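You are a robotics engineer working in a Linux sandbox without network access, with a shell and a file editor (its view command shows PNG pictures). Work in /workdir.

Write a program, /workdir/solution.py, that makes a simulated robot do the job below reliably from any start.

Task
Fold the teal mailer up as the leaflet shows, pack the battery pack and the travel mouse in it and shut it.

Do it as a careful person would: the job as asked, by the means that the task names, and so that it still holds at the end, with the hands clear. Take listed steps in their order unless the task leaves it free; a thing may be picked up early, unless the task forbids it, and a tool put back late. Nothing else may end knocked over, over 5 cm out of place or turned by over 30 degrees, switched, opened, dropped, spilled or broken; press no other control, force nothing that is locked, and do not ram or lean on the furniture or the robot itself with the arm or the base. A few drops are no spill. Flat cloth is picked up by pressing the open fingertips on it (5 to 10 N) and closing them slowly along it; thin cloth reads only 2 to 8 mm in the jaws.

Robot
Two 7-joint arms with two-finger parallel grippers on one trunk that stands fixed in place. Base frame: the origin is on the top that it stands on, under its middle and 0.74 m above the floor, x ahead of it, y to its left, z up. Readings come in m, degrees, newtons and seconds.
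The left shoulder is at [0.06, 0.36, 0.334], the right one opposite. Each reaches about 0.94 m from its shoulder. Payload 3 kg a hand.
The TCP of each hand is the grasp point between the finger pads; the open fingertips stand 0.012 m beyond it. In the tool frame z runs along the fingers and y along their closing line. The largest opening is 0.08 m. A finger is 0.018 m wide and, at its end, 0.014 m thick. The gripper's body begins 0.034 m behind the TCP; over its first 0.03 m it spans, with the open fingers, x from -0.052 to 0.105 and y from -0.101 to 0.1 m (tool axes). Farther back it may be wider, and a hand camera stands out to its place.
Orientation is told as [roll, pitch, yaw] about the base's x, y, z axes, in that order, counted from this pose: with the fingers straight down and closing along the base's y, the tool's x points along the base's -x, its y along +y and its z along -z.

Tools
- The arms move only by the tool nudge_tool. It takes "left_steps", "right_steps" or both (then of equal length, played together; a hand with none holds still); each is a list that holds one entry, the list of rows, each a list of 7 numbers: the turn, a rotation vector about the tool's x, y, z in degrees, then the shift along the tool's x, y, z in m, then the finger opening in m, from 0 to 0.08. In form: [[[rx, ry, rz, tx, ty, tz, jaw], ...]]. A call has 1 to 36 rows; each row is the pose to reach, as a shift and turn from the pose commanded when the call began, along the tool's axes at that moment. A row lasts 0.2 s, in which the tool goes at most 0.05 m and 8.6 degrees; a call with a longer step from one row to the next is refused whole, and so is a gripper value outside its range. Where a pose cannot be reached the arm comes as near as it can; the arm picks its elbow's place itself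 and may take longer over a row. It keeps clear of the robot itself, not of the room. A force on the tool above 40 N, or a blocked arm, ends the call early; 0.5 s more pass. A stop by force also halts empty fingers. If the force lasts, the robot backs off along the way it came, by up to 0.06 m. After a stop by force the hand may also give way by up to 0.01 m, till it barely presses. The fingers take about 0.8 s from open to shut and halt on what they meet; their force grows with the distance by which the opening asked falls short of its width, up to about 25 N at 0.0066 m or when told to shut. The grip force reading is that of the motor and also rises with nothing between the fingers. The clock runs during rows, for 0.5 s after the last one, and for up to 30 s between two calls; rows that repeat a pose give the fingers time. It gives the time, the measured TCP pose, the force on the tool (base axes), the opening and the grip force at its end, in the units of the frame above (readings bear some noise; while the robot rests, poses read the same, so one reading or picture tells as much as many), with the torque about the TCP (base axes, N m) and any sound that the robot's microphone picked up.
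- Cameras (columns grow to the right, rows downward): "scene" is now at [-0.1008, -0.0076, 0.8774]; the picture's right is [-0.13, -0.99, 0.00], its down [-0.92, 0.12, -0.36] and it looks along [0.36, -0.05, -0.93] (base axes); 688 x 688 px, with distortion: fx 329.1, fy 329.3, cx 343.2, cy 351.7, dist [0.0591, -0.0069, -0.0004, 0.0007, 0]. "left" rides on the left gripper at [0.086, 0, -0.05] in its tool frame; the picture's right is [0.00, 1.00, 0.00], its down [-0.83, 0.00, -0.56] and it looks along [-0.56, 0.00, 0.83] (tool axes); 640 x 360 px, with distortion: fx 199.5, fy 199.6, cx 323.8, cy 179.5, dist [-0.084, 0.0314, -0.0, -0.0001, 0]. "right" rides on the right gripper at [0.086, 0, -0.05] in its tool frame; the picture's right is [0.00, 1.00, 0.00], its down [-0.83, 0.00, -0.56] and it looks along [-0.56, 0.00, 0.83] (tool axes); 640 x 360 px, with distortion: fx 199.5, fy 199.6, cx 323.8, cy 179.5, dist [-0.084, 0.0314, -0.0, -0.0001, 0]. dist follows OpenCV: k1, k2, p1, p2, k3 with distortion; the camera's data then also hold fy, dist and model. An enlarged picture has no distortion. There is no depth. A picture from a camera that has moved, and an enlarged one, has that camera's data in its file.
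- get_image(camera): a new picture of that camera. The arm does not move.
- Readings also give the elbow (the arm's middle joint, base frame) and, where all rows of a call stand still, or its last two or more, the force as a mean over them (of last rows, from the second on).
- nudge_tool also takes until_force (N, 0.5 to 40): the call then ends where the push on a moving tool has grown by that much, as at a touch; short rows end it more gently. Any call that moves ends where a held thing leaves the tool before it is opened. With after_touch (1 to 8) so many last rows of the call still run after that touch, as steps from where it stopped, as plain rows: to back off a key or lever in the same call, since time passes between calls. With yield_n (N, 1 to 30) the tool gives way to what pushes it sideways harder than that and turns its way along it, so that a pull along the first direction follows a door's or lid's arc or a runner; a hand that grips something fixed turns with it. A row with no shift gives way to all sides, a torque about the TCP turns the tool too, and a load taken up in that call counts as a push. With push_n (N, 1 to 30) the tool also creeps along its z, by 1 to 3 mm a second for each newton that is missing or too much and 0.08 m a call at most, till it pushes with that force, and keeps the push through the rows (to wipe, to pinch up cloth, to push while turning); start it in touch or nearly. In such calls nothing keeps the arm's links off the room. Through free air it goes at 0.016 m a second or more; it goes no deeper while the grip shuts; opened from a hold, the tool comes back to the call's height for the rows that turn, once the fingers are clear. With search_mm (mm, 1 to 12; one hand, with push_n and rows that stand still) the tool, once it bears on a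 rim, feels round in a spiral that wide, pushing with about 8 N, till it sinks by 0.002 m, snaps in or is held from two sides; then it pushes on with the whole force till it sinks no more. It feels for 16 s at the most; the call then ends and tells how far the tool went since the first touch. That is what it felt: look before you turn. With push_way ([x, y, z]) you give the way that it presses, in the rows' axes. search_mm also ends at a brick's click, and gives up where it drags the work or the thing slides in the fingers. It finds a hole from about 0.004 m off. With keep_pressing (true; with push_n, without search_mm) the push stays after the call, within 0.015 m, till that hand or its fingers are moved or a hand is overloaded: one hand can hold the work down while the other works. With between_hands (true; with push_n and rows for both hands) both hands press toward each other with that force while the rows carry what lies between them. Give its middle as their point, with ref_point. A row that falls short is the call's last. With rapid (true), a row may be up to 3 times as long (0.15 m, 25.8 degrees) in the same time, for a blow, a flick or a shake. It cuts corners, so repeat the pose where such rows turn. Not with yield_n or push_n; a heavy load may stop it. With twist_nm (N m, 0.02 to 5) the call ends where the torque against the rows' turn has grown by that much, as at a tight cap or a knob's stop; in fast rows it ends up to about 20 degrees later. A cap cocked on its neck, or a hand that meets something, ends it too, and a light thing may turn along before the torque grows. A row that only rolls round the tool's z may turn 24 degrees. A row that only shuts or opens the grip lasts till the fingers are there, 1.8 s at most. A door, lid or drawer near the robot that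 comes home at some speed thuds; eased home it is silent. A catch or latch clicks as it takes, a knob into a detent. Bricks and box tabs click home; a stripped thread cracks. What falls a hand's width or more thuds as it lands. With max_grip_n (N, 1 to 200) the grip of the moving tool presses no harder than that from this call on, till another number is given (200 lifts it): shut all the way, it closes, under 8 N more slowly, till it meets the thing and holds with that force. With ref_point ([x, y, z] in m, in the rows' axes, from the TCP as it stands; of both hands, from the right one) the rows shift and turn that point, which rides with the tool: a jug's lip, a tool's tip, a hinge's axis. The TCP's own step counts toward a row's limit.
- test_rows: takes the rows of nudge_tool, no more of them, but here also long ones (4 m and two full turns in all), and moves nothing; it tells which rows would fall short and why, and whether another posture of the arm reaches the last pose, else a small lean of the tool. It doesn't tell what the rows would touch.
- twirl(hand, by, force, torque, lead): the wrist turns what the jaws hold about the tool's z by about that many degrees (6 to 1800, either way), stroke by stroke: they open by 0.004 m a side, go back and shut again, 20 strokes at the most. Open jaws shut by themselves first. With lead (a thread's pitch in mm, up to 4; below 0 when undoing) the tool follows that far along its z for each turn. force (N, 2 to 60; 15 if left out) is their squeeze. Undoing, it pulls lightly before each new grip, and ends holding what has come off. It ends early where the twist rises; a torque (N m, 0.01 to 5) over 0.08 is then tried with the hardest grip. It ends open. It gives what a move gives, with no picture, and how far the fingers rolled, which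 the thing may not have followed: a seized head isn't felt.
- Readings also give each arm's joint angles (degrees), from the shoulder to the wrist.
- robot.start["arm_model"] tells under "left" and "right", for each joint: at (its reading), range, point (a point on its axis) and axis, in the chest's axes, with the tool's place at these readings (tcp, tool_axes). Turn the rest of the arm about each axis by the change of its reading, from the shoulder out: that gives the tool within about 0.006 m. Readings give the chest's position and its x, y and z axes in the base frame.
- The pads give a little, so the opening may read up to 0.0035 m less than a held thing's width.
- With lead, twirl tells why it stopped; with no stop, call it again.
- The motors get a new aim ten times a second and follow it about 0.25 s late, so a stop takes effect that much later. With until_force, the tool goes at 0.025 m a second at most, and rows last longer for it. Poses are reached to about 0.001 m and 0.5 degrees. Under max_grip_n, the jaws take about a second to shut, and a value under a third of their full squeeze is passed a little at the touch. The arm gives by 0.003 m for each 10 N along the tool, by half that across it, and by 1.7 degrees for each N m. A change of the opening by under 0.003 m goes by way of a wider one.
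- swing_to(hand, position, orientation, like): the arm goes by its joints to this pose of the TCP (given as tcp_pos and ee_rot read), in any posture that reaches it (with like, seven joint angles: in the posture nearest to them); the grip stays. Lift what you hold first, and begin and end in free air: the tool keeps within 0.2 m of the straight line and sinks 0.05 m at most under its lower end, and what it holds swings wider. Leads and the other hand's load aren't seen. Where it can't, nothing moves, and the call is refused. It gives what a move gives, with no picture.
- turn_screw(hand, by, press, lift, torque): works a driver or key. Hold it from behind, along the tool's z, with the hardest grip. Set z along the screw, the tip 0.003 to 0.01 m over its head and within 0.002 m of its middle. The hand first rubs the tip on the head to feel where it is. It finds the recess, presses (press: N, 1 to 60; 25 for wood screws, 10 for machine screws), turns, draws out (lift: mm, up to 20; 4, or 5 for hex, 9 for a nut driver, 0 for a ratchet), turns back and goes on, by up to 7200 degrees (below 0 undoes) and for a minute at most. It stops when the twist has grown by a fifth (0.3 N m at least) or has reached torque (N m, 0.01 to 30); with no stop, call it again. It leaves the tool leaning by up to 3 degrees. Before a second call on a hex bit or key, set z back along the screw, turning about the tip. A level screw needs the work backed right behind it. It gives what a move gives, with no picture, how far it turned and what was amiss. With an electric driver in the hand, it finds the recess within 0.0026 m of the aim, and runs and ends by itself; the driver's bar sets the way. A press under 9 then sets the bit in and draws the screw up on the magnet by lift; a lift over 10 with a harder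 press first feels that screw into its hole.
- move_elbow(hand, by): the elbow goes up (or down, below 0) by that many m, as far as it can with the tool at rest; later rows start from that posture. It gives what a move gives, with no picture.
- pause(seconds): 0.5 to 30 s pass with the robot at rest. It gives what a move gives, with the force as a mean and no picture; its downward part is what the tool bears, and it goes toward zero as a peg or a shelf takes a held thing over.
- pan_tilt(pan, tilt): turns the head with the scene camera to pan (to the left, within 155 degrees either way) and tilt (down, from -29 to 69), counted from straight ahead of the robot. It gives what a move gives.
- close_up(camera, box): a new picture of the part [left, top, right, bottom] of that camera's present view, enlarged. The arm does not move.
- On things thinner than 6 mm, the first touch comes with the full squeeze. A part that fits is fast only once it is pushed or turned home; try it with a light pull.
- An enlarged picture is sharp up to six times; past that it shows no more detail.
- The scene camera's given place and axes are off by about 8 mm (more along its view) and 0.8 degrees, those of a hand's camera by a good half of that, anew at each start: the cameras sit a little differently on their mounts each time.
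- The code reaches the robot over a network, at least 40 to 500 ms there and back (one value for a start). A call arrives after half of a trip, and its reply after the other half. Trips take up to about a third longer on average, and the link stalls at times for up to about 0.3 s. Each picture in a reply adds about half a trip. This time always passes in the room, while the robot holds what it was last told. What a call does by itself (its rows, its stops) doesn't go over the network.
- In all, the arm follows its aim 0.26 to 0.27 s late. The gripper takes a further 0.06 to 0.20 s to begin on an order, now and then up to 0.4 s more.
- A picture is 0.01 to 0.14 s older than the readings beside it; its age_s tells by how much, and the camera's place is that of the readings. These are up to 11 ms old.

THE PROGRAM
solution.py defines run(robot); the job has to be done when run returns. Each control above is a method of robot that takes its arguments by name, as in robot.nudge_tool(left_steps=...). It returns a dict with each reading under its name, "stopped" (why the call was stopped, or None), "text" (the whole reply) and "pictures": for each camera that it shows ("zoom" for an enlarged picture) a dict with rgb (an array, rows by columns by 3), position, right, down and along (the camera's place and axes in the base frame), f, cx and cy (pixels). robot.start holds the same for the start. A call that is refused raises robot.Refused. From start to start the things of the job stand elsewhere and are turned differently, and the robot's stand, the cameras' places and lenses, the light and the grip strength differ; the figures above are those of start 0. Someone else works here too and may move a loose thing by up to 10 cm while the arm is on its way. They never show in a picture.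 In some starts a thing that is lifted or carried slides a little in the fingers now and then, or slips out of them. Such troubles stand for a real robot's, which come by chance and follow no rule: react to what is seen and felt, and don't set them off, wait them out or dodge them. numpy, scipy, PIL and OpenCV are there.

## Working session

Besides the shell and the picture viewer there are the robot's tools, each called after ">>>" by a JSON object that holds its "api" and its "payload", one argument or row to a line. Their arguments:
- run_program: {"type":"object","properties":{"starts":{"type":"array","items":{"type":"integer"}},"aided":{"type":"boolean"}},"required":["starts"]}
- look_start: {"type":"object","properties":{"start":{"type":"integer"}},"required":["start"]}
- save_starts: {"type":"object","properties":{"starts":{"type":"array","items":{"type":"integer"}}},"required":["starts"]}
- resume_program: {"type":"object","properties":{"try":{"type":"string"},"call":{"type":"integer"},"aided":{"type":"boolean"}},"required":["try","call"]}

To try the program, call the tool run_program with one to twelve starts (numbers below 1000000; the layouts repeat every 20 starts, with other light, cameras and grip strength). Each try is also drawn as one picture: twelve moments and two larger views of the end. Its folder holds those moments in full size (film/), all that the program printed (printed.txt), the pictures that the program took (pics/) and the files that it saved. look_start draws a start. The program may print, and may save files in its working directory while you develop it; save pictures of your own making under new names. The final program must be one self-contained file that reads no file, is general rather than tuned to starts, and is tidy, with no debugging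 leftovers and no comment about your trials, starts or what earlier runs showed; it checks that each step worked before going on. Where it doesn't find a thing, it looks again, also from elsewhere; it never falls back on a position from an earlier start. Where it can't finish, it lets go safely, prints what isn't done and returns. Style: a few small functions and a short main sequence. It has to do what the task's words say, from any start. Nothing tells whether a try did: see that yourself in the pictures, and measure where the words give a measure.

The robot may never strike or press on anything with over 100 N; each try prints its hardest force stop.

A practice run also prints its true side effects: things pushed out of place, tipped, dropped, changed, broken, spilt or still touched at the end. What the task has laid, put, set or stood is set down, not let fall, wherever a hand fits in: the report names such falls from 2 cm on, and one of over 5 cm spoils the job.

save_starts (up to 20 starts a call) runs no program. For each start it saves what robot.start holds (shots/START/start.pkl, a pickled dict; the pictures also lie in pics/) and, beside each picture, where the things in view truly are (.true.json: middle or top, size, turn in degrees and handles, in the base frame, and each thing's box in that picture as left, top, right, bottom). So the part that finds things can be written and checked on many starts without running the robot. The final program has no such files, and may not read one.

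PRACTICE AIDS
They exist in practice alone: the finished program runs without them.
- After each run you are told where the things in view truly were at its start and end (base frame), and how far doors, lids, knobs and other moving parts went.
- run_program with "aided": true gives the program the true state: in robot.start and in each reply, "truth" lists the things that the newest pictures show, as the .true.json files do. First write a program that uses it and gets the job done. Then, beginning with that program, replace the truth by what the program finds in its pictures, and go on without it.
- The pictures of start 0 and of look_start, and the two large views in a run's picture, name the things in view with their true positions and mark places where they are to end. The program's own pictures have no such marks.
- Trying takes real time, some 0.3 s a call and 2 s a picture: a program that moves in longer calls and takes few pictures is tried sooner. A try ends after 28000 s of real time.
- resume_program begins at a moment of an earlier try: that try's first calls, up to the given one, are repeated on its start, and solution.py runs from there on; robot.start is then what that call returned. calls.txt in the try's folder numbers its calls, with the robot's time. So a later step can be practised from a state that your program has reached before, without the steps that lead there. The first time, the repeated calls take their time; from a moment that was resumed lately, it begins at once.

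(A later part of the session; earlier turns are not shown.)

```bash
cd /workdir; cat dev/steps.py
```

```text
def work_place(table, hand=None):
    """Where the mailer is worked on: its lid out over the table's edge, the end for that hand turned forward."""
    side = side_of(hand) if hand else 0
    return Frame((min(table.edge - 0.072, 0.38 if hand else 0.40), 0.065 * side), -90 - 35 * side)


def landing(pose):
    """The way straight down to just above a pose, slowing as it gets near."""
    return [shifted(pose, Z * height * MM) for height in (70, 48, 33, 23, 16, 11, 7, 4)]


def raised(hand, pose, by):
    """A pose higher up, moved away from the arm's base as far as the elbow needs it."""
    away = (pose[0] - pose[1][:, 2] * 0.21 - SHOULDER[hand]) * (1, 1, 0)
    return shifted(pose, Z * by + unit(away) * max(0.0, NEAREST + 0.015 - np.linalg.norm(away)))


def bring(rig, hand, pose, start=np.zeros(3)):
    """Take a hand from wherever it is to just above a pose, coming in from the side if asked."""
    rig.swing(hand, raised(hand, shifted(pose, start), HOVER))
    rig.go(hand, *landing(pose))


def withdraw(rig, *hands, height=0.16):
    rig.move({h: [shifted(rig.pose(h), Z * 0.02), raised(h, rig.pose(h), max(0.02, height - rig.pose(h)[0][2]))]
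              for h in hands})


def hold_down(rig, hand, newtons=25, draw=np.zeros(3)):
    """Bear down on what is just below, draw it aside if asked, and stay pressing."""
    rig.push(hand, -Z, 8, 1.2)
    rig.go(hand, *[shifted(rig.aim(hand), draw * min(1, row / 4)) for row in range(7)],
           push_way=-Z, push_n=newtons, keep_pressing=True)


def on_flap(crease, out, angle, reach):
    """The point of a flap's outer face that far from its crease, with the flap raised by that angle."""
    along, outward = out * cos(angle) + Z * sin(angle), out * sin(angle) - Z * cos(angle)
    return crease + (Z * CARD / 2 + along * reach + outward * CARD / 2) * MM


class Flap:
    """A short flap that lies flat, and where the shut fingertips go, by its angle, to fold it."""

    def __init__(self, crease, out, length, aside):
        self.crease, self.out, self.length, self.aside = crease, out, length, aside

    def under(self, at, lowest=4.6, aside=8, lean=12):
        R = leaning(axes(Z, self.out), (self.aside, np.interp(at, [20, 50], [0, aside])), (self.out, lean))
        edge = on_flap(self.crease, self.out, at, self.length)
        overlap = min(np.interp(at, [25, 50], [7, 11]), edge[2] / MM - lowest) * MM
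        toe = edge - (Z * cos(lean) + self.out * sin(lean)) * overlap
        if at >= 90 - lean:
            toe = on_flap(self.crease, self.out, at, self.length - 11)
        return (*placed(toe, R, TOE), 0.0)


def lift_overhang(rig, hand, flap):
    """Raise a flap whose edge sticks out beyond the table."""
    start = flap.under(0, -7)
    rig.go(hand, shifted(start, flap.out * 0.008), shifted(start, flap.out * 0.003), step=0.003)
    rig.push(hand, -flap.out, 5, 1.6)
    trace('push', rig, hand)
    slip = rig.aim(hand)[0] - start[0]
    rig.go(hand, *[shifted(flap.under(at, -7), slip) for at in range(2, 22, 2)], push_way=-flap.out, push_n=5)
    trace('lifted', rig, hand)


def drag(rig, box, by):
    """Slide the flat blank along by pressing trailing fingers on it; it follows most of the way."""
    spot = box.at(0, 45, CARD)
    hand = other(nearer_hand(spot))
    bring(rig, hand, (*standing(spot, leaning(axes(Z, -X), (X, 30))), WIDE_OPEN))
    rig.push(hand, -Z, 6, 1.2)
    rig.go(hand, shifted(rig.aim(hand), by), step=0.003, push_way=-Z, push_n=10)
    trace('dragged', rig, hand)
    withdraw(rig, hand)
    rig.stand_by(hand)


def raise_front_wall(rig, box, hand):
    """Grip the front wall where it sticks out beyond the table and bend it up; tells whether it is held."""
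    def grasp(at):
        return by_front_wall(box.side(hand), at)(box)

    below = (*shifted(grasp(37), -Z * 0.021), 0.036)
    rig.swing(hand, shifted(below, Z * HOVER - box.y * 0.02))
    rig.go(hand, shifted(below, Z * 0.04 - box.y * 0.036), shifted(below, -box.y * 0.036), step=0.016)
    rig.go(hand, below, grasp(37), step=0.008)
    rig.grip(hand, 0.0)
    trace('grip', rig, hand); peek(rig, hand)
    if rig.holds(hand, CARD):
        rig.go(hand, *[grasp(at) for at in (*np.linspace(41, 118, 18), *np.linspace(112, 90, 5))])
    trace('upright', rig, hand)
    return rig.holds(hand, CARD)


def crease_front_wall(rig, box, hand):
    """Fold the front wall far over and keep it there, so that it springs back to upright."""
    flap = Flap(box.at(32 * box.side(hand), -HALF_DEEP), -box.y, WALL, box.x)
    way = [flap.under(at, aside=0, lean=np.interp(at, [60, 140], [-12, 14])) for at in np.linspace(45, 151, 19)]
    before = shifted(way[0], flap.out * 0.012)
    rig.swing(hand, raised(hand, before, HOVER))
    rig.go(hand, *landing(before)[:4], before, *way)
    trace('folded', rig, hand); peek(rig, hand)
    rig.wait(25)
    rig.go(hand, *way[-3:2:-2], raised(hand, way[4], 0.07))


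def take(rig, hand, pose):
    """Grip a wall from above; tells whether it is held."""
    rig.swing(hand, raised(hand, pose, HOVER))
    if rig.go(hand, (*shifted(pose, Z * 0.05), 0.07), pose, step=0.016):
        rig.grip(hand, 0.0)
    trace('grip', rig, hand)
    return rig.holds(hand, CARD)


def carry(rig, hand, grasp, box, goal):
    """Take the mailer, gripped by a wall, to a goal; far round it goes clockwise, clear of the robot's mast."""
    spin = (box.yaw - goal.yaw) % 360
    stops = [Frame(PIVOT, box.yaw - a) for a in np.linspace(0, spin, 30)] if 80 < spin < 280 else []
    rig.go(hand, *[shifted(grasp(place), Z * 0.012) for place in (box, *stops, goal)], step=0.015, carrying=True)
    p, R = rig.aim(hand)
    rig.go(hand, (np.r_[p[:2], grasp(goal)[0][2]], R), step=0.004)
    trace('down', rig, hand)


def by_front_wall(camera, at=90, aside=25, reach=40.5):
    """A grip on the front wall, raised by that angle, with the camera towards that end."""
    def grasp(box):
        along = Z * sin(at) - box.y * cos(at)
        return box.at(aside * camera, -HALF_DEEP - 2 * sin(at), CARD / 2) + along * reach * MM, axes(along, camera * box.x)
    return grasp


def let_go(rig, hand):
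    rig.grip(hand, 0.07)
    withdraw(rig, hand)


def fold_front_ear(rig, box, hand):
    """Sweep the standing ear round with the fingertips low down, so that the wall doesn't tip."""
    s = box.side(hand)

    def toe(at, z=16):
        along, outward = s * box.x * cos(at) + box.y * sin(at), s * box.x * sin(at) - box.y * cos(at)
        R = leaning(axes(Z, outward), (outward, np.interp(at, [20, 100], [-3, 12])))
        point = box.at(s * EAR_CREASE, -HALF_DEEP - 1.5, z + 2) + (along * 34 + outward * CARD / 2) * MM
        return (*placed(point, R, TOE), 0.0)

    before = -box.y * 0.028
    rig.swing(hand, shifted(toe(0, 120), before))
    rig.go(hand, shifted(toe(0, 40), before), step=0.016)
    rig.go(hand, shifted(toe(0), before), *[toe(at) for at in np.linspace(0, 165, 29)], step=0.008)
    trace('peg', rig, hand)
    peek(rig, hand)
    rig.go(hand, *[toe(at) for at in np.linspace(155, 75, 11)], toe(75, 90))


def fold_back_ear(rig, box, hand):
    s = box.side(hand)
    flap = Flap(box.at(EAR_CREASE * s, 76), s * box.x, EAR, box.y)
    beside = shifted(flap.under(0), flap.out * 0.008)
    if distance(rig.pose(hand)[0], beside[0]) > 0.2:
        rig.swing(hand, shifted(beside, Z * HOVER))
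    rig.go(hand, shifted(beside, Z * 0.09), *landing(beside))
    lift_overhang(rig, hand, flap)
    way = [flap.under(at) for at in np.linspace(32, 162, 20)]
    rig.go(hand, *way)
    peek(rig, hand)
    rig.go(hand, *way[-3:6:-2])


def scoop_path(box, hand):
    """Where the open hand goes, by the angle of the back wall, with the tuck's edge on its farther pad."""
    s = box.side(hand)
    upright = axes(Z, s * box.x)
    far = np.sign(upright[:, 1] @ box.y)

    def pose(at, jaw=0.07, aside=0.0):
        R = leaning(upright, (s * box.x, aside), (box.y, np.interp(at, [0, 2.1, 7.4, 51.6, 90], [20, 24, 30, 30, 0])))
        depth = np.interp(at, [7.5, 10, 20, 60, 90], [7, 8, 9, 12, 24])
        point = on_flap(box.at(-15 * s, HALF_DEEP), box.y, at, LID_END) + Z * 1.2 * MM
        return (*placed(point, R, (0, far * jaw / 2, TIP - depth * MM)), jaw)
    return pose


def crease_side_flap(rig, box, hand):
    """While the other hand holds the mailer by a wall, get under the long side flap and bend it up once."""
    holder, s = other(hand), box.side(hand)
    out, length = s * box.x, OUTER + WALL_TOP + INNER

    def toe(at):
        R = leaning(axes(Z, -out), (out, np.interp(at, [50, 95], [45, 35])))
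        return (*placed(on_flap(box.at(s * SIDE_CREASE, -6), out, at, length - 12), R, (HALF_WIDE, 0, TIP)), 0.0)

    held, before = rig.aim(holder), shifted(toe(8), out * 0.035)
    rig.swing(hand, shifted(before, Z * HOVER))
    rig.go(hand, *landing(before)[:5], before)
    rig.go(holder, shifted(held, Z * 0.04), step=0.012)
    rig.go(hand, toe(8), step=0.01)
    peek(rig, hand)
    rig.go(holder, shifted(held, Z * 0.004), held, step=0.006)
    rig.push(holder, -Z, 10, keep_pressing=True)
    peek(rig, hand)
    rig.go(hand, *[toe(at) for at in np.linspace(10, 91, 21)])
    trace('up', rig, hand); peek(rig, hand)
    rig.go(hand, *[toe(at) for at in np.linspace(85, 35, 7)], shifted(toe(35), out * 0.03), shifted(toe(35), out * 0.03 + Z * 0.09))
    peek(rig, hand)


def press_floor(rig, box, hand, x, y, jaw):
    """Hold the blank down with open fingers."""
    bring(rig, hand, (*placed(box.at(x * box.side(hand), y, CARD), axes(Z, box.y)), jaw))
    hold_down(rig, hand)


def on_top(box, hand, x, y, z, camera, forward, outward):
    """The pose that stands one finger on an upright edge, the rest of the hand well out of the way."""
    s = box.side(hand)
    R = leaning(axes(Z, camera * box.y), (-box.y, forward), (s * box.x, outward))
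    inner = -np.sign(R[:, 1] @ box.x * s)
    return (*placed(box.at(s * x, y, z), R, (-camera * HALF_WIDE, inner * (WIDE_OPEN + FINGER) / 2, TIP)), WIDE_OPEN)


def raise_lid(rig, box, hand, lying):
    """Scoop the lid up by its far edge, from the angle at which it lies, and grip it; tells whether it is held."""
    path, start = scoop_path(box, hand), 0 if lying < 8 else lying - 2
    bring(rig, hand, shifted(path(start), box.y * 0.008))
    rig.go(hand, shifted(path(start), box.y * 0.008), step=0.003)
    if start == 0:
        rig.push(hand, -box.y, 5, 2.4)
        slip = rig.aim(hand)[0] - path(0)[0]
        rig.go(hand, *[shifted(path(at), slip) for at in np.linspace(0.5, 7.4, 12)], push_way=-box.y, push_n=5)
        trace('lifted', rig, hand)
    rig.go(hand, *[path(at) for at in np.linspace(max(start, 10.4), 95, 28)])
    rig.go(hand, *[path(95, 0.07 - 0.062 * part, 35 * part) for part in np.linspace(0.1, 1, 10)])
    rig.grip(hand, 0.0)
    trace('lid', rig, hand); peek(rig, other(hand))
    return rig.holds(hand, CARD)


def pin_back_wall(rig, box, hand):
    """Hand the raised back wall over to the other hand, which stands on its ear, and bend the lid out of the way."""
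    holder = other(hand)
    rig.push(hand, -Z, 7, keep_pressing=True)
    rest = on_top(box, holder, EAR_CREASE, 33, 58, 1, 15, 12)
    rig.go(holder, shifted(rig.pose(holder), Z * 0.01), shifted(rig.pose(holder), Z * 0.07), step=0.016)
    rig.go(holder, shifted(rest, Z * 0.016 - box.y * 0.015), shifted(rest, Z * 0.008), shifted(rest, Z * 0.004), step=0.012)
    hold_down(rig, holder, 14, box.side(hand) * box.x * 0.005)
    rig.grip(hand, 0.07)
    rig.push(holder, -Z, 20, 1.0, keep_pressing=True)
    trace('ear3', rig, holder); peek(rig, holder)
    held = rig.aim(hand)
    rig.go(hand, shifted(held, box.y * 0.035), shifted(held, box.y * 0.11 - Z * 0.012), shifted(held, box.y * 0.05), step=0.012)
    withdraw(rig, hand, height=0.27)
    ease_back_wall(rig, box, holder, 5)


def roll_side_wall(rig, box, hand):
    s = box.side(hand)
    out, y, R = s * box.x, -10, axes(Z, -box.y)
    length = OUTER + WALL_TOP + INNER
    inward = -np.sign(R[:, 1] @ out)

    def inner_finger(point, jaw, across, lean=0.0):
        return (*placed(point, leaning(R, (out, lean)), (0, inward * (jaw / 2 + across), TIP)), jaw)

    def rising(at):
        return inner_finger(on_flap(box.at(s * SIDE_CREASE, y), out, at, length - 14), 0.0, FINGER, np.interp(at, [40, 75], [20, 0]))

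    def rolling(at):
        top = box.at(s * np.interp(at, [0, 90], [SIDE_CREASE, SIDE_CREASE - WALL_TOP]), y, OUTER)
        point = on_flap(top, out, 90 + at, np.interp(at, [0, 90, 130], [51, 50, 42]))
        if at <= 90:
            return inner_finger(point, np.interp(at, [40, 90], [0, 0.06]), np.interp(at, [70, 90], [FINGER, 5 * MM]))
        outer_pad = np.interp(at, [90, 105, 120, 135], [104, 98, 94, 92])
        return inner_finger(point, (outer_pad - s * box.local(point)[0]) * MM, 0)

    start = shifted(rising(22), out * 0.03)
    rig.swing(hand, shifted(start, Z * HOVER))
    rig.go(hand, shifted(start, Z * 0.06), start, step=0.016)
    rig.go(hand, *[rising(at) for at in np.linspace(22, 90, 18)], step=0.01)
    trace('90', rig, hand); peek(rig, hand)
    rig.go(hand, *[rolling(at) for at in np.linspace(5, 90, 18)])
    trace('over', rig, hand); peek(rig, hand)
    if not rig.go(hand, *[rolling(at) for at in np.linspace(95, 145, 11)]):
        rig.go(hand, rolling(145))
    trace('145', rig, hand); peek(rig, hand)


def by_side_wall(hand, y=-10, z=42):
    return lambda box: (box.at(box.side(hand) * EAR_CREASE, y, z), axes(Z, -box.y))


def pinch_side_wall(rig, box, hand):
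    """Pinch the double wall together; leaning the hand outward lifts the tabs over the floor."""
    out = box.side(hand) * box.x
    middle, upright = by_side_wall(hand, z=41)(box)

    def pinch(jaw, lean):
        R = leaning(upright, (out, lean))
        return (*placed(middle + out * 0.005, R, (0, np.sign(R[:, 1] @ out) * max(jaw, 0.011) / 2, 0)), jaw)

    for lean in (10, 13, 15, 15, 15, 15, 15):
        for way in ([pinch(0.024, 0)] * 4, [pinch(0.018, lean / 2), pinch(0.012, lean), *[pinch(0.0, lean)] * 5]):
            if not rig.go(hand, *way, step=0.003, spin=2.5):
                rig.go(hand, *way[-2:])
            trace('jaw', rig, hand); peek(rig, hand)
        rig.go(hand, *[pinch(0.0, 0)] * 3, spin=3)
        trace('sq', rig, hand); peek(rig, hand)
        if rig.gap(hand) < 0.0115:
            return
    raise Trouble("an inner wall did not come down against its outer wall")


def ease_back_wall(rig, box, holder, by):
    """Let the back wall out a little, so that the side wall's top passes inside it."""
    rig.go(holder, *[shifted(rig.aim(holder), box.y * by * MM * min(1, row / 4)) for row in range(8)],
           push_way=-Z, push_n=11, keep_pressing=True)
    trace('eased', rig, holder); peek(rig, holder)


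def seat_tabs(rig, box, hand, holder=None):
    """Press on the double wall's top with the palm and slacken the pinch, till the tabs click home."""
    p, R = rig.aim(hand)
    rig.go(hand, (p, R, 0.013), (p, R), (p - Z * 0.004, R), step=0.002)
    for slack in (0.0075, 0.0085, 0.0075, 0.009):
        rig.push(hand, -Z, 3, 2.4)
        rig.grip(hand, 0.0)
        trace('palm', rig, hand); peek(rig, hand)
        for jaw in (slack, 0.0125):
            rig.go(hand, *[(*rig.aim(hand), jaw)] * 12, push_way=-Z, push_n=25)
            trace('seat', rig, hand); peek(rig, hand)
        if rig.pose(hand)[0][2] < 0.0287:
            return
        if holder:
            rig.push(hand, -Z, 2, 1.0)
            ease_back_wall(rig, box, holder, 2)
    raise Trouble("the tabs of an inner wall did not go into their slots")


def hold_wall_top(rig, box, hand):
    """Go from gripping the finished wall to bearing down on it with one finger."""
    rest = on_top(box, hand, EAR_CREASE, -15, OUTER + CARD, -1, 3, 6)
    rig.go(hand, (*rig.pose(hand), 0.03), (*shifted(rig.pose(hand), Z * 0.055), 0.05), step=0.012)
    rig.go(hand, shifted(rest, Z * 0.02), shifted(rest, Z * 0.01), shifted(rest, Z * 0.005), step=0.012)
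    hold_down(rig, hand, 22)
    trace('top', rig, hand); peek(rig, hand)


def rise(rig, hand, aside):
    """Lift a hand off the mailer, set it upright and take it above the lid without hooking a wing."""
    p, R = rig.pose(hand)
    upright = axes(Z, R[:, 0])
    rig.go(hand, (p + Z * 0.018, R), (p + Z * 0.05 + aside, R), (p + Z * 0.11 + aside, upright),
           (p * (1, 1, 0) + Z * 0.26 + aside, upright), step=0.02)


def item_grasps(item, kind, crosswise=False):
    """The grasps on an item, handiest first; close to its own base an arm has to lean the hand outward."""
    found = []
    for hand in HANDS:
        away = (item.origin - SHOULDER[hand]) * (1, 1, 0)
        for quarter in range(0, 4, 2 if crosswise or kind.length > 70 else 1):
            camera = turn(Z, 90 * quarter) @ item.x
            leans = [a for a in (0, *range(16, 42, 4))
                     if np.linalg.norm(away - camera * 0.21 * sin(a)) > NEAREST - 0.03 * (a > 0)]
            roll = wrist_roll(hand, item.origin, camera)
            if not leans or not -170 < roll < 100 or np.linalg.norm(away) > 0.64:
                continue
            R = leaning(axes(Z, camera), (-camera, leans[0]))
            pose = placed(item.at(0, 0, kind.low + 3 * sin(leans[0])), R)
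            corners = pose[0] + np.array([[0, 0.1, -0.07], [0, -0.1, -0.07], [0.1, 0, -0.06]]) @ R.T
            crowding = max(0.0, 0.15 - np.linalg.norm(corners[:, :2], axis=1).min())
            cost = leans[0] + abs(roll) / 6 + 5 * (quarter % 2) + 600 * crowding + 60 * (hand != nearer_hand(item.origin))
            found.append((cost, Grasp(hand, pose, kind.length if quarter % 2 else kind.width, leans[0])))
    return [grasp for _, grasp in sorted(found, key=lambda entry: entry[0])]


def leave_item(rig, hand):
    """Open up and go; the swing keeps the elbow in, which a long straight rise near the base would not."""
    rig.grip(hand, WIDE_OPEN)
    rig.go(hand, shifted(rig.aim(hand), -rig.aim(hand)[1][:, 2] * 0.045))
    rig.stand_by(hand)


def free_spot(hand, kind, table, near, keep_off, radii=(NEAREST + 0.008,)):
    """A place round that arm's base with room for an item: near a point, and at the given distances from others."""
    base = SHOULDER[hand] * (1, 1, 0)

    def merit(spot):
        room = min(0.012, table.margin(spot) - kind.length * MM / 2, *(distance(spot, p) - gap for p, gap in keep_off))
        return room - 0.02 * distance(spot, near) + 0.2 * distance(spot, base)

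    return max((base + turn(Z, side_of(hand) * bearing) @ X * radius
                for bearing in range(-40, 3 if hand == "left" else 27, 2) for radius in radii), key=merit)


def set_down(rig, grasp):
    """Lower the hand to the height at which it took an item, and leave that there."""
    p, R = rig.aim(grasp.hand)
    if rig.holds(grasp.hand, grasp.width):
        rig.go(grasp.hand, (np.r_[p[:2], grasp.pose[0][2] + 0.5 * MM], R), step=0.004, until_force=12)
    trace('shifted', rig, grasp.hand)
    leave_item(rig, grasp.hand)


def shift_item(rig, item, grasp, goal):
    """Move an item low over the table, round the arm's base, to a handier place."""
    hand, base = grasp.hand, SHOULDER[grasp.hand] * (1, 1, 0)
    start, end = item.origin - base, goal - base
    further = unit(start) * np.linalg.norm(end) - start

    def along(part):
        R = turn(Z, part * wrap(heading(end) - heading(start)))
        return base + R @ (grasp.pose[0] - base + further * part), R @ grasp.pose[1]

    rig.go(hand, *[shifted(along(part), Z * 0.014) for part in np.linspace(0, 1, 9)], step=0.02, carrying=True)
    set_down(rig, grasp)


def lay_in(rig, box, grasp, kind):
    """Set the item that is held by its long sides down in the mailer; if it doesn't go in, on the table again."""
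    hand, out = grasp.hand, box.side(grasp.hand) * box.x
    inside = placed(box.at(kind.place, 2, CARD + 9 + kind.low), axes(Z, -box.y))
    beside = placed(box.at(0, -20, 34 + kind.low) + out * 0.215, inside[1])
    over = shifted(inside, Z * 0.06)
    way = [shifted(grasp.pose, Z * 0.034), beside, shifted(beside, Z * 0.038), shifted(over, -box.y * 0.02), over]
    rig.go(hand, *way, step=0.02, carrying=True)
    if not rig.holds(hand, kind.width):
        return leave_item(rig, hand)
    peek(rig, hand)
    rig.go(hand, shifted(inside, Z * 0.01), inside, step=0.008, until_force=10)
    trace('in', rig, hand)
    if rig.pose(hand)[0][2] > inside[0][2] + 0.008 and rig.holds(hand, kind.width):
        rig.go(hand, *way[::-1], step=0.02)
        return set_down(rig, grasp)
    rig.grip(hand, kind.width * MM + 0.005)
    rig.go(hand, shifted(inside, Z * 0.07), shifted(inside, Z * 0.08 - box.y * 0.03),
           shifted(inside, Z * 0.08 + out * 0.17 - box.y * 0.02), step=0.016)
    rig.stand_by(hand)


def out_from_under_lid(box, hand):
    """The way from a grip on the finished front wall to where the hand is clear of the lid."""
    p, R = by_front_wall(box.side(hand), aside=42, reach=47)(box)
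    back = leaning(R, (-box.y, 15))
    return [(p, R, WIDE_OPEN)] + [(p + (Z * up - box.y * away) * MM, back, WIDE_OPEN) for away, up in ((22, 4), (30, 45), (35, 110))]


def crease_tuck(rig, box, hand, lid, tuck):
    """Grip the tuck's corner from the side, at the angles at which it stands, and twist it forward about its crease."""
    s = box.side(hand)
    hinge = box.at(48 * s, HALF_DEEP + 5, HINGE)

    def holding(lid, tuck, jaw=0.0, away=0.0):
        up = turn(box.x, lid + tuck) @ Z
        wrist = s * box.x * sin(50) + up * cos(50)
        point = hinge + (turn(box.x, lid) @ Z * LID + up * 24 + wrist * away) * MM
        return (*placed(point, axes(wrist, up)), jaw)

    rig.swing(hand, holding(lid, tuck, away=110))
    rig.go(hand, *[holding(lid, tuck, WIDE_OPEN, away) for away in (100, 50, 0)], step=0.014)
    rig.grip(hand, 0.0)
    trace('tuck', rig, hand); peek(rig, hand)
    rig.go(hand, *[holding(-8, at) for at in np.linspace(tuck, 92, 21)], step=0.012)
    trace('twisted', rig, hand); peek(rig, hand)
    rig.go(hand, *[holding(-8, at) for at in np.linspace(85, 48, 7)])
    rig.grip(hand, 0.03)
    rig.go(hand, holding(-8, 48, 0.03, 100), step=0.016)
    peek(rig, hand)


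def fold_wing(rig, box, hand):
    """Push the wing round with one finger, then pinch it against the lid with the other behind."""
    s = box.side(hand)
    out = s * box.x
    R = axes(out * sin(62) + Z * cos(62), Z)
    front = -np.sign(R[:, 1] @ box.y)

    def pushing(at):
        reach, flex = np.interp(at, [0, 70, 100, 170], [34, 42, 34, 27]), np.interp(at, [0, 30, 60, 100], [0, 7, 7, 0])
        x = WING_CREASE + reach * cos(at) + CARD / 2 * sin(at)
        y = HALF_DEEP - reach * sin(at) + CARD / 2 * cos(at) - flex
        pad = y + np.interp(at, [80, 100], [FINGER / MM, 0])
        jaw = max(0.0, np.interp(at, [100, 135], [62, HALF_DEEP + CARD / 2]) - pad) * MM
        return (*placed(box.at(s * x, pad, 128), R, (HALF_WIDE, front * jaw / 2, TIP)), jaw)

    start = shifted(pushing(0), box.y * 0.022)
    rig.swing(hand, shifted(start, out * 0.09 + Z * 0.03))
    rig.go(hand, (*shifted(start, out * 0.07 + Z * 0.02), 0.0), start, step=0.016)
    rig.go(hand, *[pushing(at) for at in np.linspace(0, 90, 16)], step=0.01)
    trace('wing90', rig, hand); peek(rig, hand)
    if not rig.go(hand, *[pushing(at) for at in np.linspace(94, 170, 20)], *[pushing(170)] * 3):
        rig.go(hand, *[pushing(170)] * 4)
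    trace('wing170', rig, hand); peek(rig, hand)
    rig.wait(6)
    rig.go(hand, *[pushing(at) for at in np.linspace(160, 100, 7)], shifted(pushing(100), out * 0.1), step=0.016)
    peek(rig, hand)


def shut_lid(rig, box, hand):
    """Straddle the tuck's crease: one fingertip folds the tuck, the other brings the lid down."""
    holder = other(hand)
    s = box.side(holder)
    hinge = box.at(15 * s, HALF_DEEP + 1, HINGE)

    def on_card(start, angle, reach):
        return start + turn(box.x, angle) @ (Z * reach + box.y * CARD / 2) * MM

    def straddle(lid, tuck, reach=35):
        on_tuck = on_card(hinge + turn(box.x, lid) @ Z * LID * MM, lid + tuck, reach)
        span = on_card(hinge, lid, 57) - on_tuck
        lean = max(np.degrees(np.arctan2(span[2], span @ box.y)), -18)
        jaw = min(np.linalg.norm(span), WIDE_OPEN)
        R = leaning(axes(Z, -s * box.x), (-box.y, lean))
        across = jaw / 2 + np.interp(lid + tuck - lean, [80, 100], [FINGER, 0])
        return (*placed(on_tuck, R, (0, -np.sign(R[:, 1] @ box.y) * across, TIP)), jaw)

    def pressing(lid):
        R = leaning(axes(Z, -s * box.x), (-box.y, np.interp(lid, [66, 90], [14, -6])))
        return (*placed(on_card(hinge, lid, 57), R, (0, np.sign(R[:, 1] @ box.y) * 0.036, TIP)), 0.072)

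    rest = (*placed(box.at(s * 88.5, -12, RIM), axes(s * box.x * sin(75) + Z * cos(75), Z), TOE), 0.0)
    rig.swing(holder, shifted(rest, s * box.x * 0.08 + Z * 0.04))
    rig.go(holder, shifted(rest, s * box.x * 0.04 + Z * 0.015), shifted(rest, Z * 0.01), shifted(rest, Z * 0.004), step=0.01)
    hold_down(rig, holder, 20)
    trace('hold', rig, holder)
    start = shifted(straddle(-8, 44), Z * 0.012)
    rig.swing(hand, shifted(start, Z * 0.07))
    rig.go(hand, shifted(start, Z * 0.06), start, step=0.012)
    peek(rig, holder)
    rig.go(hand, *[straddle(lid, 50 + lid / 6) for lid in np.linspace(0, 48, 17)], step=0.01)
    trace('48', rig, hand); peek(rig, holder)
    rig.go(hand, *[straddle(48 + (tuck - 58) / 18, tuck) for tuck in np.linspace(61, 105, 16)])
    trace('113', rig, hand); peek(rig, holder)
    rig.go(hand, *[straddle(lid, np.interp(lid, [67, 76], [105, 100]), np.interp(lid, [52, 67, 76], [35, 31, 22]))
                   for lid in np.linspace(52, 76, 16)])
    trace('76', rig, hand); peek(rig, holder)
    rig.go(hand, *[pressing(76)] * 3, *[pressing(lid) for lid in (78, 80)], step=0.004)
    trace('80', rig, hand); peek(rig, holder)
    rig.go(holder, shifted(rig.pose(holder), Z * 0.006), shifted(rig.pose(holder), Z * 0.02 + s * box.x * 0.07), step=0.01)
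    rig.go(hand, *[pressing(lid) for lid in np.linspace(82, 88, 4)])
    rig.push(hand, -Z, 18, 2.0, keep_pressing=True)
    trace('90', rig, hand); peek(rig, holder)
    rig.wait(20)
    rig.go(hand, shifted(rig.pose(hand), Z * 0.03), step=0.004)
    peek(rig, holder)
    withdraw(rig, hand)
```

```bash
cd /workdir; cat dev/job.py dev/aid.py
```

```text
def pick(rig, eyes, kind, choose):
    """Take an item, looking at it again from close by; gives its place and the grasp."""
    item = eyes.find(kind)
    for _ in tries(f"the {kind.name} could not be taken", 6):
        grasp = choose(item)
        hand, back = grasp.hand, -grasp.pose[1][:, 2]
        rig.swing(hand, shifted(grasp.pose, back * HOVER))
        rig.go(hand, (*shifted(grasp.pose, back * 0.06), WIDE_OPEN), *[shifted(grasp.pose, back * 0.036)] * 3)
        match, close = spot_item(eyes.view(hand), kind, eyes.table)
        twist = wrap(2 * (close.yaw - item.yaw)) / 2
        note('close', kind, match, close)
        if match > 0.5 and distance(close.origin, item.origin) < 0.018 and abs(twist) < 15:
            pose = close.origin + turn(Z, twist) @ (grasp.pose[0] - item.origin), turn(Z, twist) @ grasp.pose[1]
            if rig.go(hand, *[shifted(pose, back * height * MM) for height in (34, 22, 13, 6, 0)]):
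                rig.grip(hand, 0.0)
                trace('item', rig, hand)
                if rig.holds(hand, grasp.width):
                    return close, grasp._replace(pose=pose)
        leave_item(rig, hand)
        item = eyes.find(kind)


def clear_work_area(rig, eyes):
    """Move aside each item that the blank would sweep as it is turned."""
    box = eyes.mailer.frame()
    for kind, second in ((BATTERY, MOUSE), (MOUSE, BATTERY)):
        reach = SWEEP + kind.length * MM / 2
        for attempt in tries(f"the {kind.name} could not be moved aside", 4):
            if distance(eyes.find(kind).origin, PIVOT) > reach - 0.02 * (attempt > 0):
                break
            keep_off = [(PIVOT, reach), (eyes.find(second).origin, 0.1), (box.at(-180, 0), 0.1), (box.at(180, 0), 0.1)]
            item, grasp = pick(rig, eyes, kind, lambda item: item_grasps(item, kind)[0])
            radii = NEAREST + 0.008, np.clip(distance(item.origin, SHOULDER[grasp.hand]), 0.28, 0.315)
            shift_item(rig, item, grasp, free_spot(grasp.hand, kind, eyes.table, item.origin, keep_off, radii))


def push_out(rig, eyes):
    """Slide the blank till its front wall sticks out beyond the table."""
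    for _ in tries("the blank could not be slid to the table's edge", 8):
        box = eyes.look("front wall")
        crease = box.at(0, -HALF_DEEP)
        by = np.array([eyes.table.edge + 0.011 - crease[0], np.clip(crease[1], -0.07, 0.07) - crease[1], 0])
        if -0.03 < by[0] < 0.012 and abs(by[1]) < 0.06:
            return box
        drag(rig, box, by * min(1.3, 0.14 / np.linalg.norm(by)))


def move_mailer(rig, eyes, hand, camera, goal):
    """Carry the mailer by its front wall, which that hand may be holding already, till it is seen at a goal."""
    grasp = by_front_wall(camera)
    for _ in tries("the mailer could not be carried to its place", 4):
        box = eyes.mailer.frame()
        if rig.holds(hand, CARD) or take(rig, hand, grasp(box)):
            carry(rig, hand, grasp, box, goal)
            eyes.mailer.put(goal)
        let_go(rig, hand)
        rig.stand_by(hand)
        box = eyes.look("front wall")
        if distance(box.origin, goal.origin) < 0.014 and abs(wrap(box.yaw - goal.yaw)) < 6:
            return


def fold_front_wall(rig, eyes):
    """Bend the front wall up at the table's edge, turn the blank round by it, and crease it to stand upright."""
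    if eyes.table.edge > 0.51:
        raise Trouble("the table has no free edge within reach")
    for _ in tries("the front wall could not be gripped"):
        box = push_out(rig, eyes)
        hand = nearer_hand(box.at(0, -350))
        if raise_front_wall(rig, box, hand):
            break
        let_go(rig, hand)
        rig.stand_by(hand)
    eyes.mailer["front wall"] = 60
    move_mailer(rig, eyes, hand, box.side(hand), work_place(eyes.table, "right"))
    press_floor(rig, eyes.mailer.frame(), "left", 146, 34, WIDE_OPEN)
    for _ in tries("the front wall did not stay up"):
        crease_front_wall(rig, eyes.mailer.frame(), "right")
        eyes.look("front wall")
        if eyes.mailer["front wall"] > 80:
            return
        hold_down(rig, "left")


def fold_ears(rig, eyes, hand):
    """Fold in the two ears at that hand's end, while the other hand holds the blank down."""
    ears = {f"{hand} front ear": fold_front_ear, f"{hand} back ear": fold_back_ear}
    for _ in tries(f"the {hand} ears did not stay folded"):
        for name, fold in ears.items():
            if eyes.mailer[name] < 76:
                fold(rig, eyes.mailer.frame(), hand)
                eyes.mailer[name] = 86
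        withdraw(rig, hand)
        rig.stand_by(hand)
        eyes.look(*ears)
        if min(eyes.mailer[name] for name in ears) >= 76:
            return withdraw(rig, other(hand))
        hold_down(rig, other(hand))


def fold_all_ears(rig, eyes):
    fold_ears(rig, eyes, "right")
    rig.stand_by("left")
    eyes.look()
    move_mailer(rig, eyes, "right", 1, work_place(eyes.table, "left"))
    press_floor(rig, eyes.mailer.frame(), "right", 146, 34, WIDE_OPEN)
    fold_ears(rig, eyes, "left")


def bend_side_flap(rig, eyes, hand):
    """Bend a side flap up far enough to get a finger under it, while the other hand holds the mailer by a wall."""
    name = f"{hand} outer wall"
    for _ in tries(f"the {hand} side flap did not stay raised"):
        crease_side_flap(rig, eyes.mailer.frame(), hand)
        eyes.mailer[name] = 41
        eyes.look(name)
        if eyes.mailer[name] > 27:
            return


def raise_back_wall(rig, eyes):
    """Raise the back wall with the left hand; the right one ends up keeping it there."""
    for _ in tries("the back wall could not be raised"):
        box = eyes.mailer.frame()
        press_floor(rig, box, "right", 187, -8, 0.036)
        if raise_lid(rig, box, "left", eyes.mailer["back wall"]):
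            pin_back_wall(rig, box, "left")
            eyes.mailer.expect({"back wall": 84, "lid": -5, "right back ear": 100})
            eyes.look("back wall")
            if 76 < eyes.mailer["back wall"] < 96:
                return
        let_go(rig, "left")
        rise(rig, "right", box.side("right") * box.x * 0.025 - box.y * 0.02)
        rig.stand_by(*HANDS)
        eyes.look("back wall", "lid")


def close_side(rig, eyes, hand, holder=None):
    """Raise a side's outer wall, roll its inner wall over the ears and press the tabs home."""
    roll_side_wall(rig, eyes.mailer.frame(), hand)
    eyes.mailer.expect({f"{hand} outer wall": 90, f"{hand} wall top": 87, f"{hand} inner wall": 58})
    pinch_side_wall(rig, eyes.look(), hand)
    eyes.mailer.expect({f"{hand} wall top": 71, f"{hand} inner wall": 109})
    seat_tabs(rig, eyes.look(), hand, holder)
    eyes.mailer.lock(hand)


def build_left_side(rig, eyes):
    for _ in tries("the front wall could not be gripped"):
        if take(rig, "right", by_front_wall(1)(eyes.look())):
            break
        let_go(rig, "right")
    eyes.mailer["front wall"] = 88
    bend_side_flap(rig, eyes, "left")
    let_go(rig, "right")
    eyes.look()
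    raise_back_wall(rig, eyes)
    close_side(rig, eyes, "left", "right")
    box = eyes.mailer.frame()
    rise(rig, "right", box.side("right") * box.x * 0.025 - box.y * 0.02)
    rig.stand_by("right")


def build_right_side(rig, eyes):
    """The left hand, still at its finished wall, turns the mailer by it and then holds it down."""
    grasp, goal = by_side_wall("left"), work_place(eyes.table)
    eyes.mailer["right back ear"] = 86
    for _ in tries("the mailer could not be carried to its place", 4):
        rig.go("left", (*shifted(rig.pose("left"), Z * 0.008), 0.04))
        box = eyes.look()
        rig.go("left", grasp(box), step=0.012)
        rig.grip("left", 0.0)
        carry(rig, "left", grasp, box, goal)
        eyes.mailer.put(goal)
        box = eyes.look()
        if rig.holds("left", 9.3) and distance(box.origin, goal.origin) < 0.014 and abs(wrap(box.yaw - goal.yaw)) < 6:
            break
    bend_side_flap(rig, eyes, "right")
    hold_wall_top(rig, eyes.mailer.frame(), "left")
    box = eyes.look()
    close_side(rig, eyes, "right")
    rise(rig, "left", Y * 0.025)
    rig.stand_by("left")
    rig.go("right", (*shifted(rig.pose("right"), Z * 0.008), 0.03), step=0.012)
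    rise(rig, "right", -box.y * 0.005)
    rig.stand_by("right")


def pack(rig, eyes, kind):
    """Put an item in; one that can't be taken upright by its long sides is first shifted beside the mailer."""
    def choose(item):
        fit = [g for g in item_grasps(item, kind, True) if not g.lean and g.hand == nearer_hand(item.origin)]
        return (fit + item_grasps(item, kind))[0]

    for _ in tries(f"the {kind.name} could not be packed", 7):
        box = eyes.look()
        if eyes.is_packed(kind):
            return
        item, grasp = pick(rig, eyes, kind, choose)
        if grasp.lean or grasp.width != kind.width:
            shift_item(rig, item, grasp, free_spot(grasp.hand, kind, eyes.table, box.origin, [(box.origin, 0.21)]))
        else:
            lay_in(rig, eyes.look(), grasp, kind)


def fold_lid_flaps(rig, eyes, hand, with_tuck):
    """Fold the wing at that hand's end, after the tuck if asked, while the other hand holds the front wall."""
    holder, wing, mailer = other(hand), f"{hand} wing", eyes.mailer
    for _ in tries(f"the lid's {hand} flaps did not stay folded", 4):
        box = eyes.look("lid", wing, "tuck")
        tuck_due, wing_due = with_tuck and mailer["tuck"] < 30, mailer[wing] < 87
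        if not tuck_due and not wing_due:
            return
        way = out_from_under_lid(box, holder)
        rig.swing(holder, way[-1])
        rig.go(holder, *way[::-1], step=0.012)
        rig.grip(holder, 0.0)
        trace('grip', rig, holder)
        if rig.holds(holder, CARD):
            rig.push(holder, -Z, 12, keep_pressing=True)
            if tuck_due:
                crease_tuck(rig, box, hand, mailer["lid"], mailer["tuck"])
                mailer["tuck"] = 45
            if wing_due:
                fold_wing(rig, box, hand)
                mailer[wing] = 94
            rig.stand_by(hand)
        rig.grip(holder, WIDE_OPEN)
        rig.go(holder, *way, step=0.012)
        rig.stand_by(holder)


def shut(rig, eyes):
    for _ in tries("the lid did not stay shut"):
        shut_lid(rig, eyes.mailer.frame(), "right")
        rig.stand_by(*HANDS)
        eyes.mailer.expect({"lid": 90, "tuck": 88})
        eyes.look("lid")
        if eyes.mailer["lid"] > 84:
            return


def give_up(rig):
    """Set down what is held, open both hands and take them away."""
    for hand in HANDS:
        if rig.jaw[hand] == 0 and rig.gap(hand) > 0.02:
            p, R = rig.pose(hand)
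            rig.go(hand, (np.r_[p[:2], 0.018], R), step=0.005, until_force=5)
        rig.grip(hand, 0.07)
        rise(rig, hand, np.zeros(3))


STAGES = (("finding the mailer", lambda rig, eyes: eyes.survey()),
          ("clearing the work area", clear_work_area),
          ("the front wall", fold_front_wall),
          ("the ears", fold_all_ears),
          ("the back wall and the left side", build_left_side),
          ("the right side", build_right_side),
          ("packing the battery pack", lambda rig, eyes: pack(rig, eyes, BATTERY)),
          ("packing the travel mouse", lambda rig, eyes: pack(rig, eyes, MOUSE)),
          ("the left wing", lambda rig, eyes: fold_lid_flaps(rig, eyes, "left", False)),
          ("the tuck and the right wing", lambda rig, eyes: fold_lid_flaps(rig, eyes, "right", True)),
          ("shutting the lid", shut))


def run(robot):
    rig = Rig(robot)
    eyes = Eyes(rig)
    for index, (_, stage) in enumerate(STAGES):
        try:
            stage(rig, eyes)
        except (Trouble, robot.Refused) as trouble:
            give_up(rig)
            print(f"Stopped: {trouble}. Not done: {', '.join(name for name, _ in STAGES[index:])}.")
            return
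    print("The mailer is folded, packed and shut.")

# ---------------------------------------------------------------- dev overlay (logging only)
import pickle, builtins, traceback
from PIL import Image
def log(*a):
    with open('log.txt','a') as f: builtins.print(*a,file=f)
def print(*a): log(*a); builtins.print(*a)
np.set_printoptions(precision=4,suppress=True,linewidth=200)
def trace(tag,rig,h):
    l=rig.now; d=(np.array(l[h+'_tcp_pos'])-rig.aim(h)[0])*1000
    log(f"{tag} t={l['time_s']:.0f} {h[0]} p{l[h+'_tcp_pos']} d{d.round(1)} F{l[h+'_contact_force']} g{l[h+'_finger_gap']} q{np.round(l[h+'_joint angles']).astype(int)}")
TRUTH={}; PICS={}; NP=[0]; CALLS=[0]; AIDED=[False]
NAME=lambda k:k.replace('lid wing','wing').replace('tuck flap','tuck')
def angles(T): return {NAME(t['name'][12:]):t['now'] for t in T if 'now' in t and 'mailer' in t['name']}
def short(k): return ''.join(w[0] for w in k.split()).upper() if ' ' in k else k
LAST={}
def ang(T):
    m=[t for t in T if t['name']=='teal mailer']; A=angles(T); ch={k:v for k,v in A.items() if abs(v-LAST.get(k,0))>1.5}; LAST.update(ch)
    return ' '.join(f"{short(k)}={v:.0f}" for k,v in sorted(ch.items()))+(f"  @{m[0]['centre'][:2]} {m[0]['yaw']:.0f}"+(f" tilt{m[0]['tilt']}" if m[0]['tilt'] else '') if m else '')
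def keep(rig,tag,pics,T):
    NP[0]+=1; name='p%02d'%NP[0]; Image.fromarray(list(pics.values())[0]['rgb']).save(name+'.png')
    pickle.dump(dict(pictures=pics,tag=tag,truth=T,reply={k:v for k,v in rig.now.items() if k not in('pictures','truth','text')}),open(name+'.pkl','wb')); return name
def peek(rig,cam='scene'):
    if not AIDED[0]: return
    r=rig.robot.get_image(camera=cam); T=r.get('truth',[]); log(' ',keep(rig,'peek',r['pictures'],T),cam[0],ang(T))
class Spy:
    def __init__(s,robot): s._r=robot; s.start=robot.start; s.Refused=robot.Refused; s.ey=0
    def __getattr__(s,name):
        def call(**k):
            try: r=getattr(s._r,name)(**k)
            except s.Refused as e: log('REFUSED',name,str(e)[:200]); raise
            CALLS[0]+=1; PICS.update(r.get('pictures') or {}); TRUTH.update({t['name']:t for t in r.get('truth',[])})
            if r.get('stopped') and 'as much as was asked' not in r['stopped']: log('STOP',r.get('time_s'),'#%d'%CALLS[0],name,r['stopped'][:150])
            if name in('nudge_tool','swing_to'):
                extra=[x for x in r['text'].split('\n') if x and not x.startswith(('left_','right_','time_s','chest','head pan','left joints','right joints','stopped','stops so far')) and 'so far' not in x]
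                if extra and name=='nudge_tool': log('TXT',r['time_s'],' | '.join(extra)[:200])
                y=r['left_elbow'][1]
                if y>.415 and abs(y-s.ey)>.01: log('ELBOW',round(r['time_s']),r['left_elbow'],np.round(r['left_joint angles']).astype(int))
                s.ey=y
            return r
        return call
PARTS={'left inner wall':(-.1854,0),'right inner wall':(.1854,0),'left outer wall':(-.1203,0),'right outer wall':(.1203,0),'back wall':(0,.0835)}
def true_box(r):
    T={t['name'][12:]:t for t in r['truth'] if 'teal mailer' in t['name']}; m=T['']; A=[(0,0)];B=[m['centre'][:2]]
    for k,v in PARTS.items():
        if k in T and abs(T[k]['now'])<2 and T[k]['centre'][2]<.004: A.append(v);B.append(T[k]['centre'][:2])
    A=np.array(A)@[1,1j];B=np.array(B)@[1,1j]
    if len(A)<3: return Frame(m['centre'],m['yaw'])
    w=np.sum((B-B.mean())*np.conj(A-A.mean()));w/=abs(w);c=B.mean()-w*A.mean()
    return Frame([c.real,c.imag],np.degrees(np.angle(w)))
def note(tag,kind,match,f):
    t=TRUTH.get(kind.name); e=''
    if t: T=Frame(t['centre'],t['yaw']+90*(kind is MOUSE)); e='err %s %.0f'%(T.local(f.origin)[:2].round(1),wrap(2*(f.yaw-T.yaw))/2)
    log(' ',tag,kind.name,'%.2f'%match,f.origin[:2].round(3),round(f.yaw),e)
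_look,_find,_follow,_survey=Eyes.look,Eyes.find,Mailer.follow,Eyes.survey; SUP=[]
def follow(s,*a): v=_follow(s,*a); SUP.append(round(v,2)); return v
def look(s,*ch):
    PICS.clear(); TRUTH.clear(); SUP.clear(); before=s.mailer.state.copy(); f=_look(s,*ch); T=list(TRUTH.values()); e=''
    name=keep(s.rig,('look',ch,before,s.mailer.state.copy(),s.mailer.loose.copy(),{k:v.copy() for k,v in s.mounts.items()}),dict(PICS),T)
    if 'teal mailer' in TRUTH:
        t=true_box(dict(truth=T)); e='err%s'%np.r_[t.local(f.origin)[:2],wrap(f.yaw-t.yaw)].round(1)
        e+=''.join(' !%s%+.0f'%(short(k),s.mailer[k]-v) for k,v in angles(T).items() if abs(s.mailer[k]-v)>(3 if k in ch else 9))
    else: e='%s %.0f'%(f.origin[:2].round(3),f.yaw)
    log(' ',name,'LOOK t=%.0f #%d'%(s.rig.now['time_s'],CALLS[0]),SUP,' '.join('%s~%.0f'%(short(k),s.mailer[k]) for k in ch),e,'|',ang(T)); return f
def find(s,kind):
    PICS.clear(); f=_find(s,kind); note('find '+keep(s.rig,'find',dict(PICS),list(TRUTH.values())),kind,0,f); return f
def survey(s): _survey(s); log('edge %.3f'%s.table.edge,s.mailer.state[:3].round(1))
Eyes.look,Eyes.find,Mailer.follow,Eyes.survey=look,find,follow,survey
def staged(name,f):
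    def g(rig,eyes):
        log('==',name,rig.now['time_s'],'#%d'%CALLS[0]); pickle.dump((eyes.mailer.state,eyes.mailer.loose,eyes.mounts,eyes.table and eyes.table.__dict__,CALLS[0]),open('stage%d.pkl'%[n for n,_ in STAGES].index(name),'wb')); f(rig,eyes)
    return name,g
STAGES=tuple(staged(*s) for s in STAGES); _run=run
def run(robot):
    AIDED[0]='truth' in robot.start
    try: _run(Spy(robot))
    except Exception: print(traceback.format_exc()[-900:])
```

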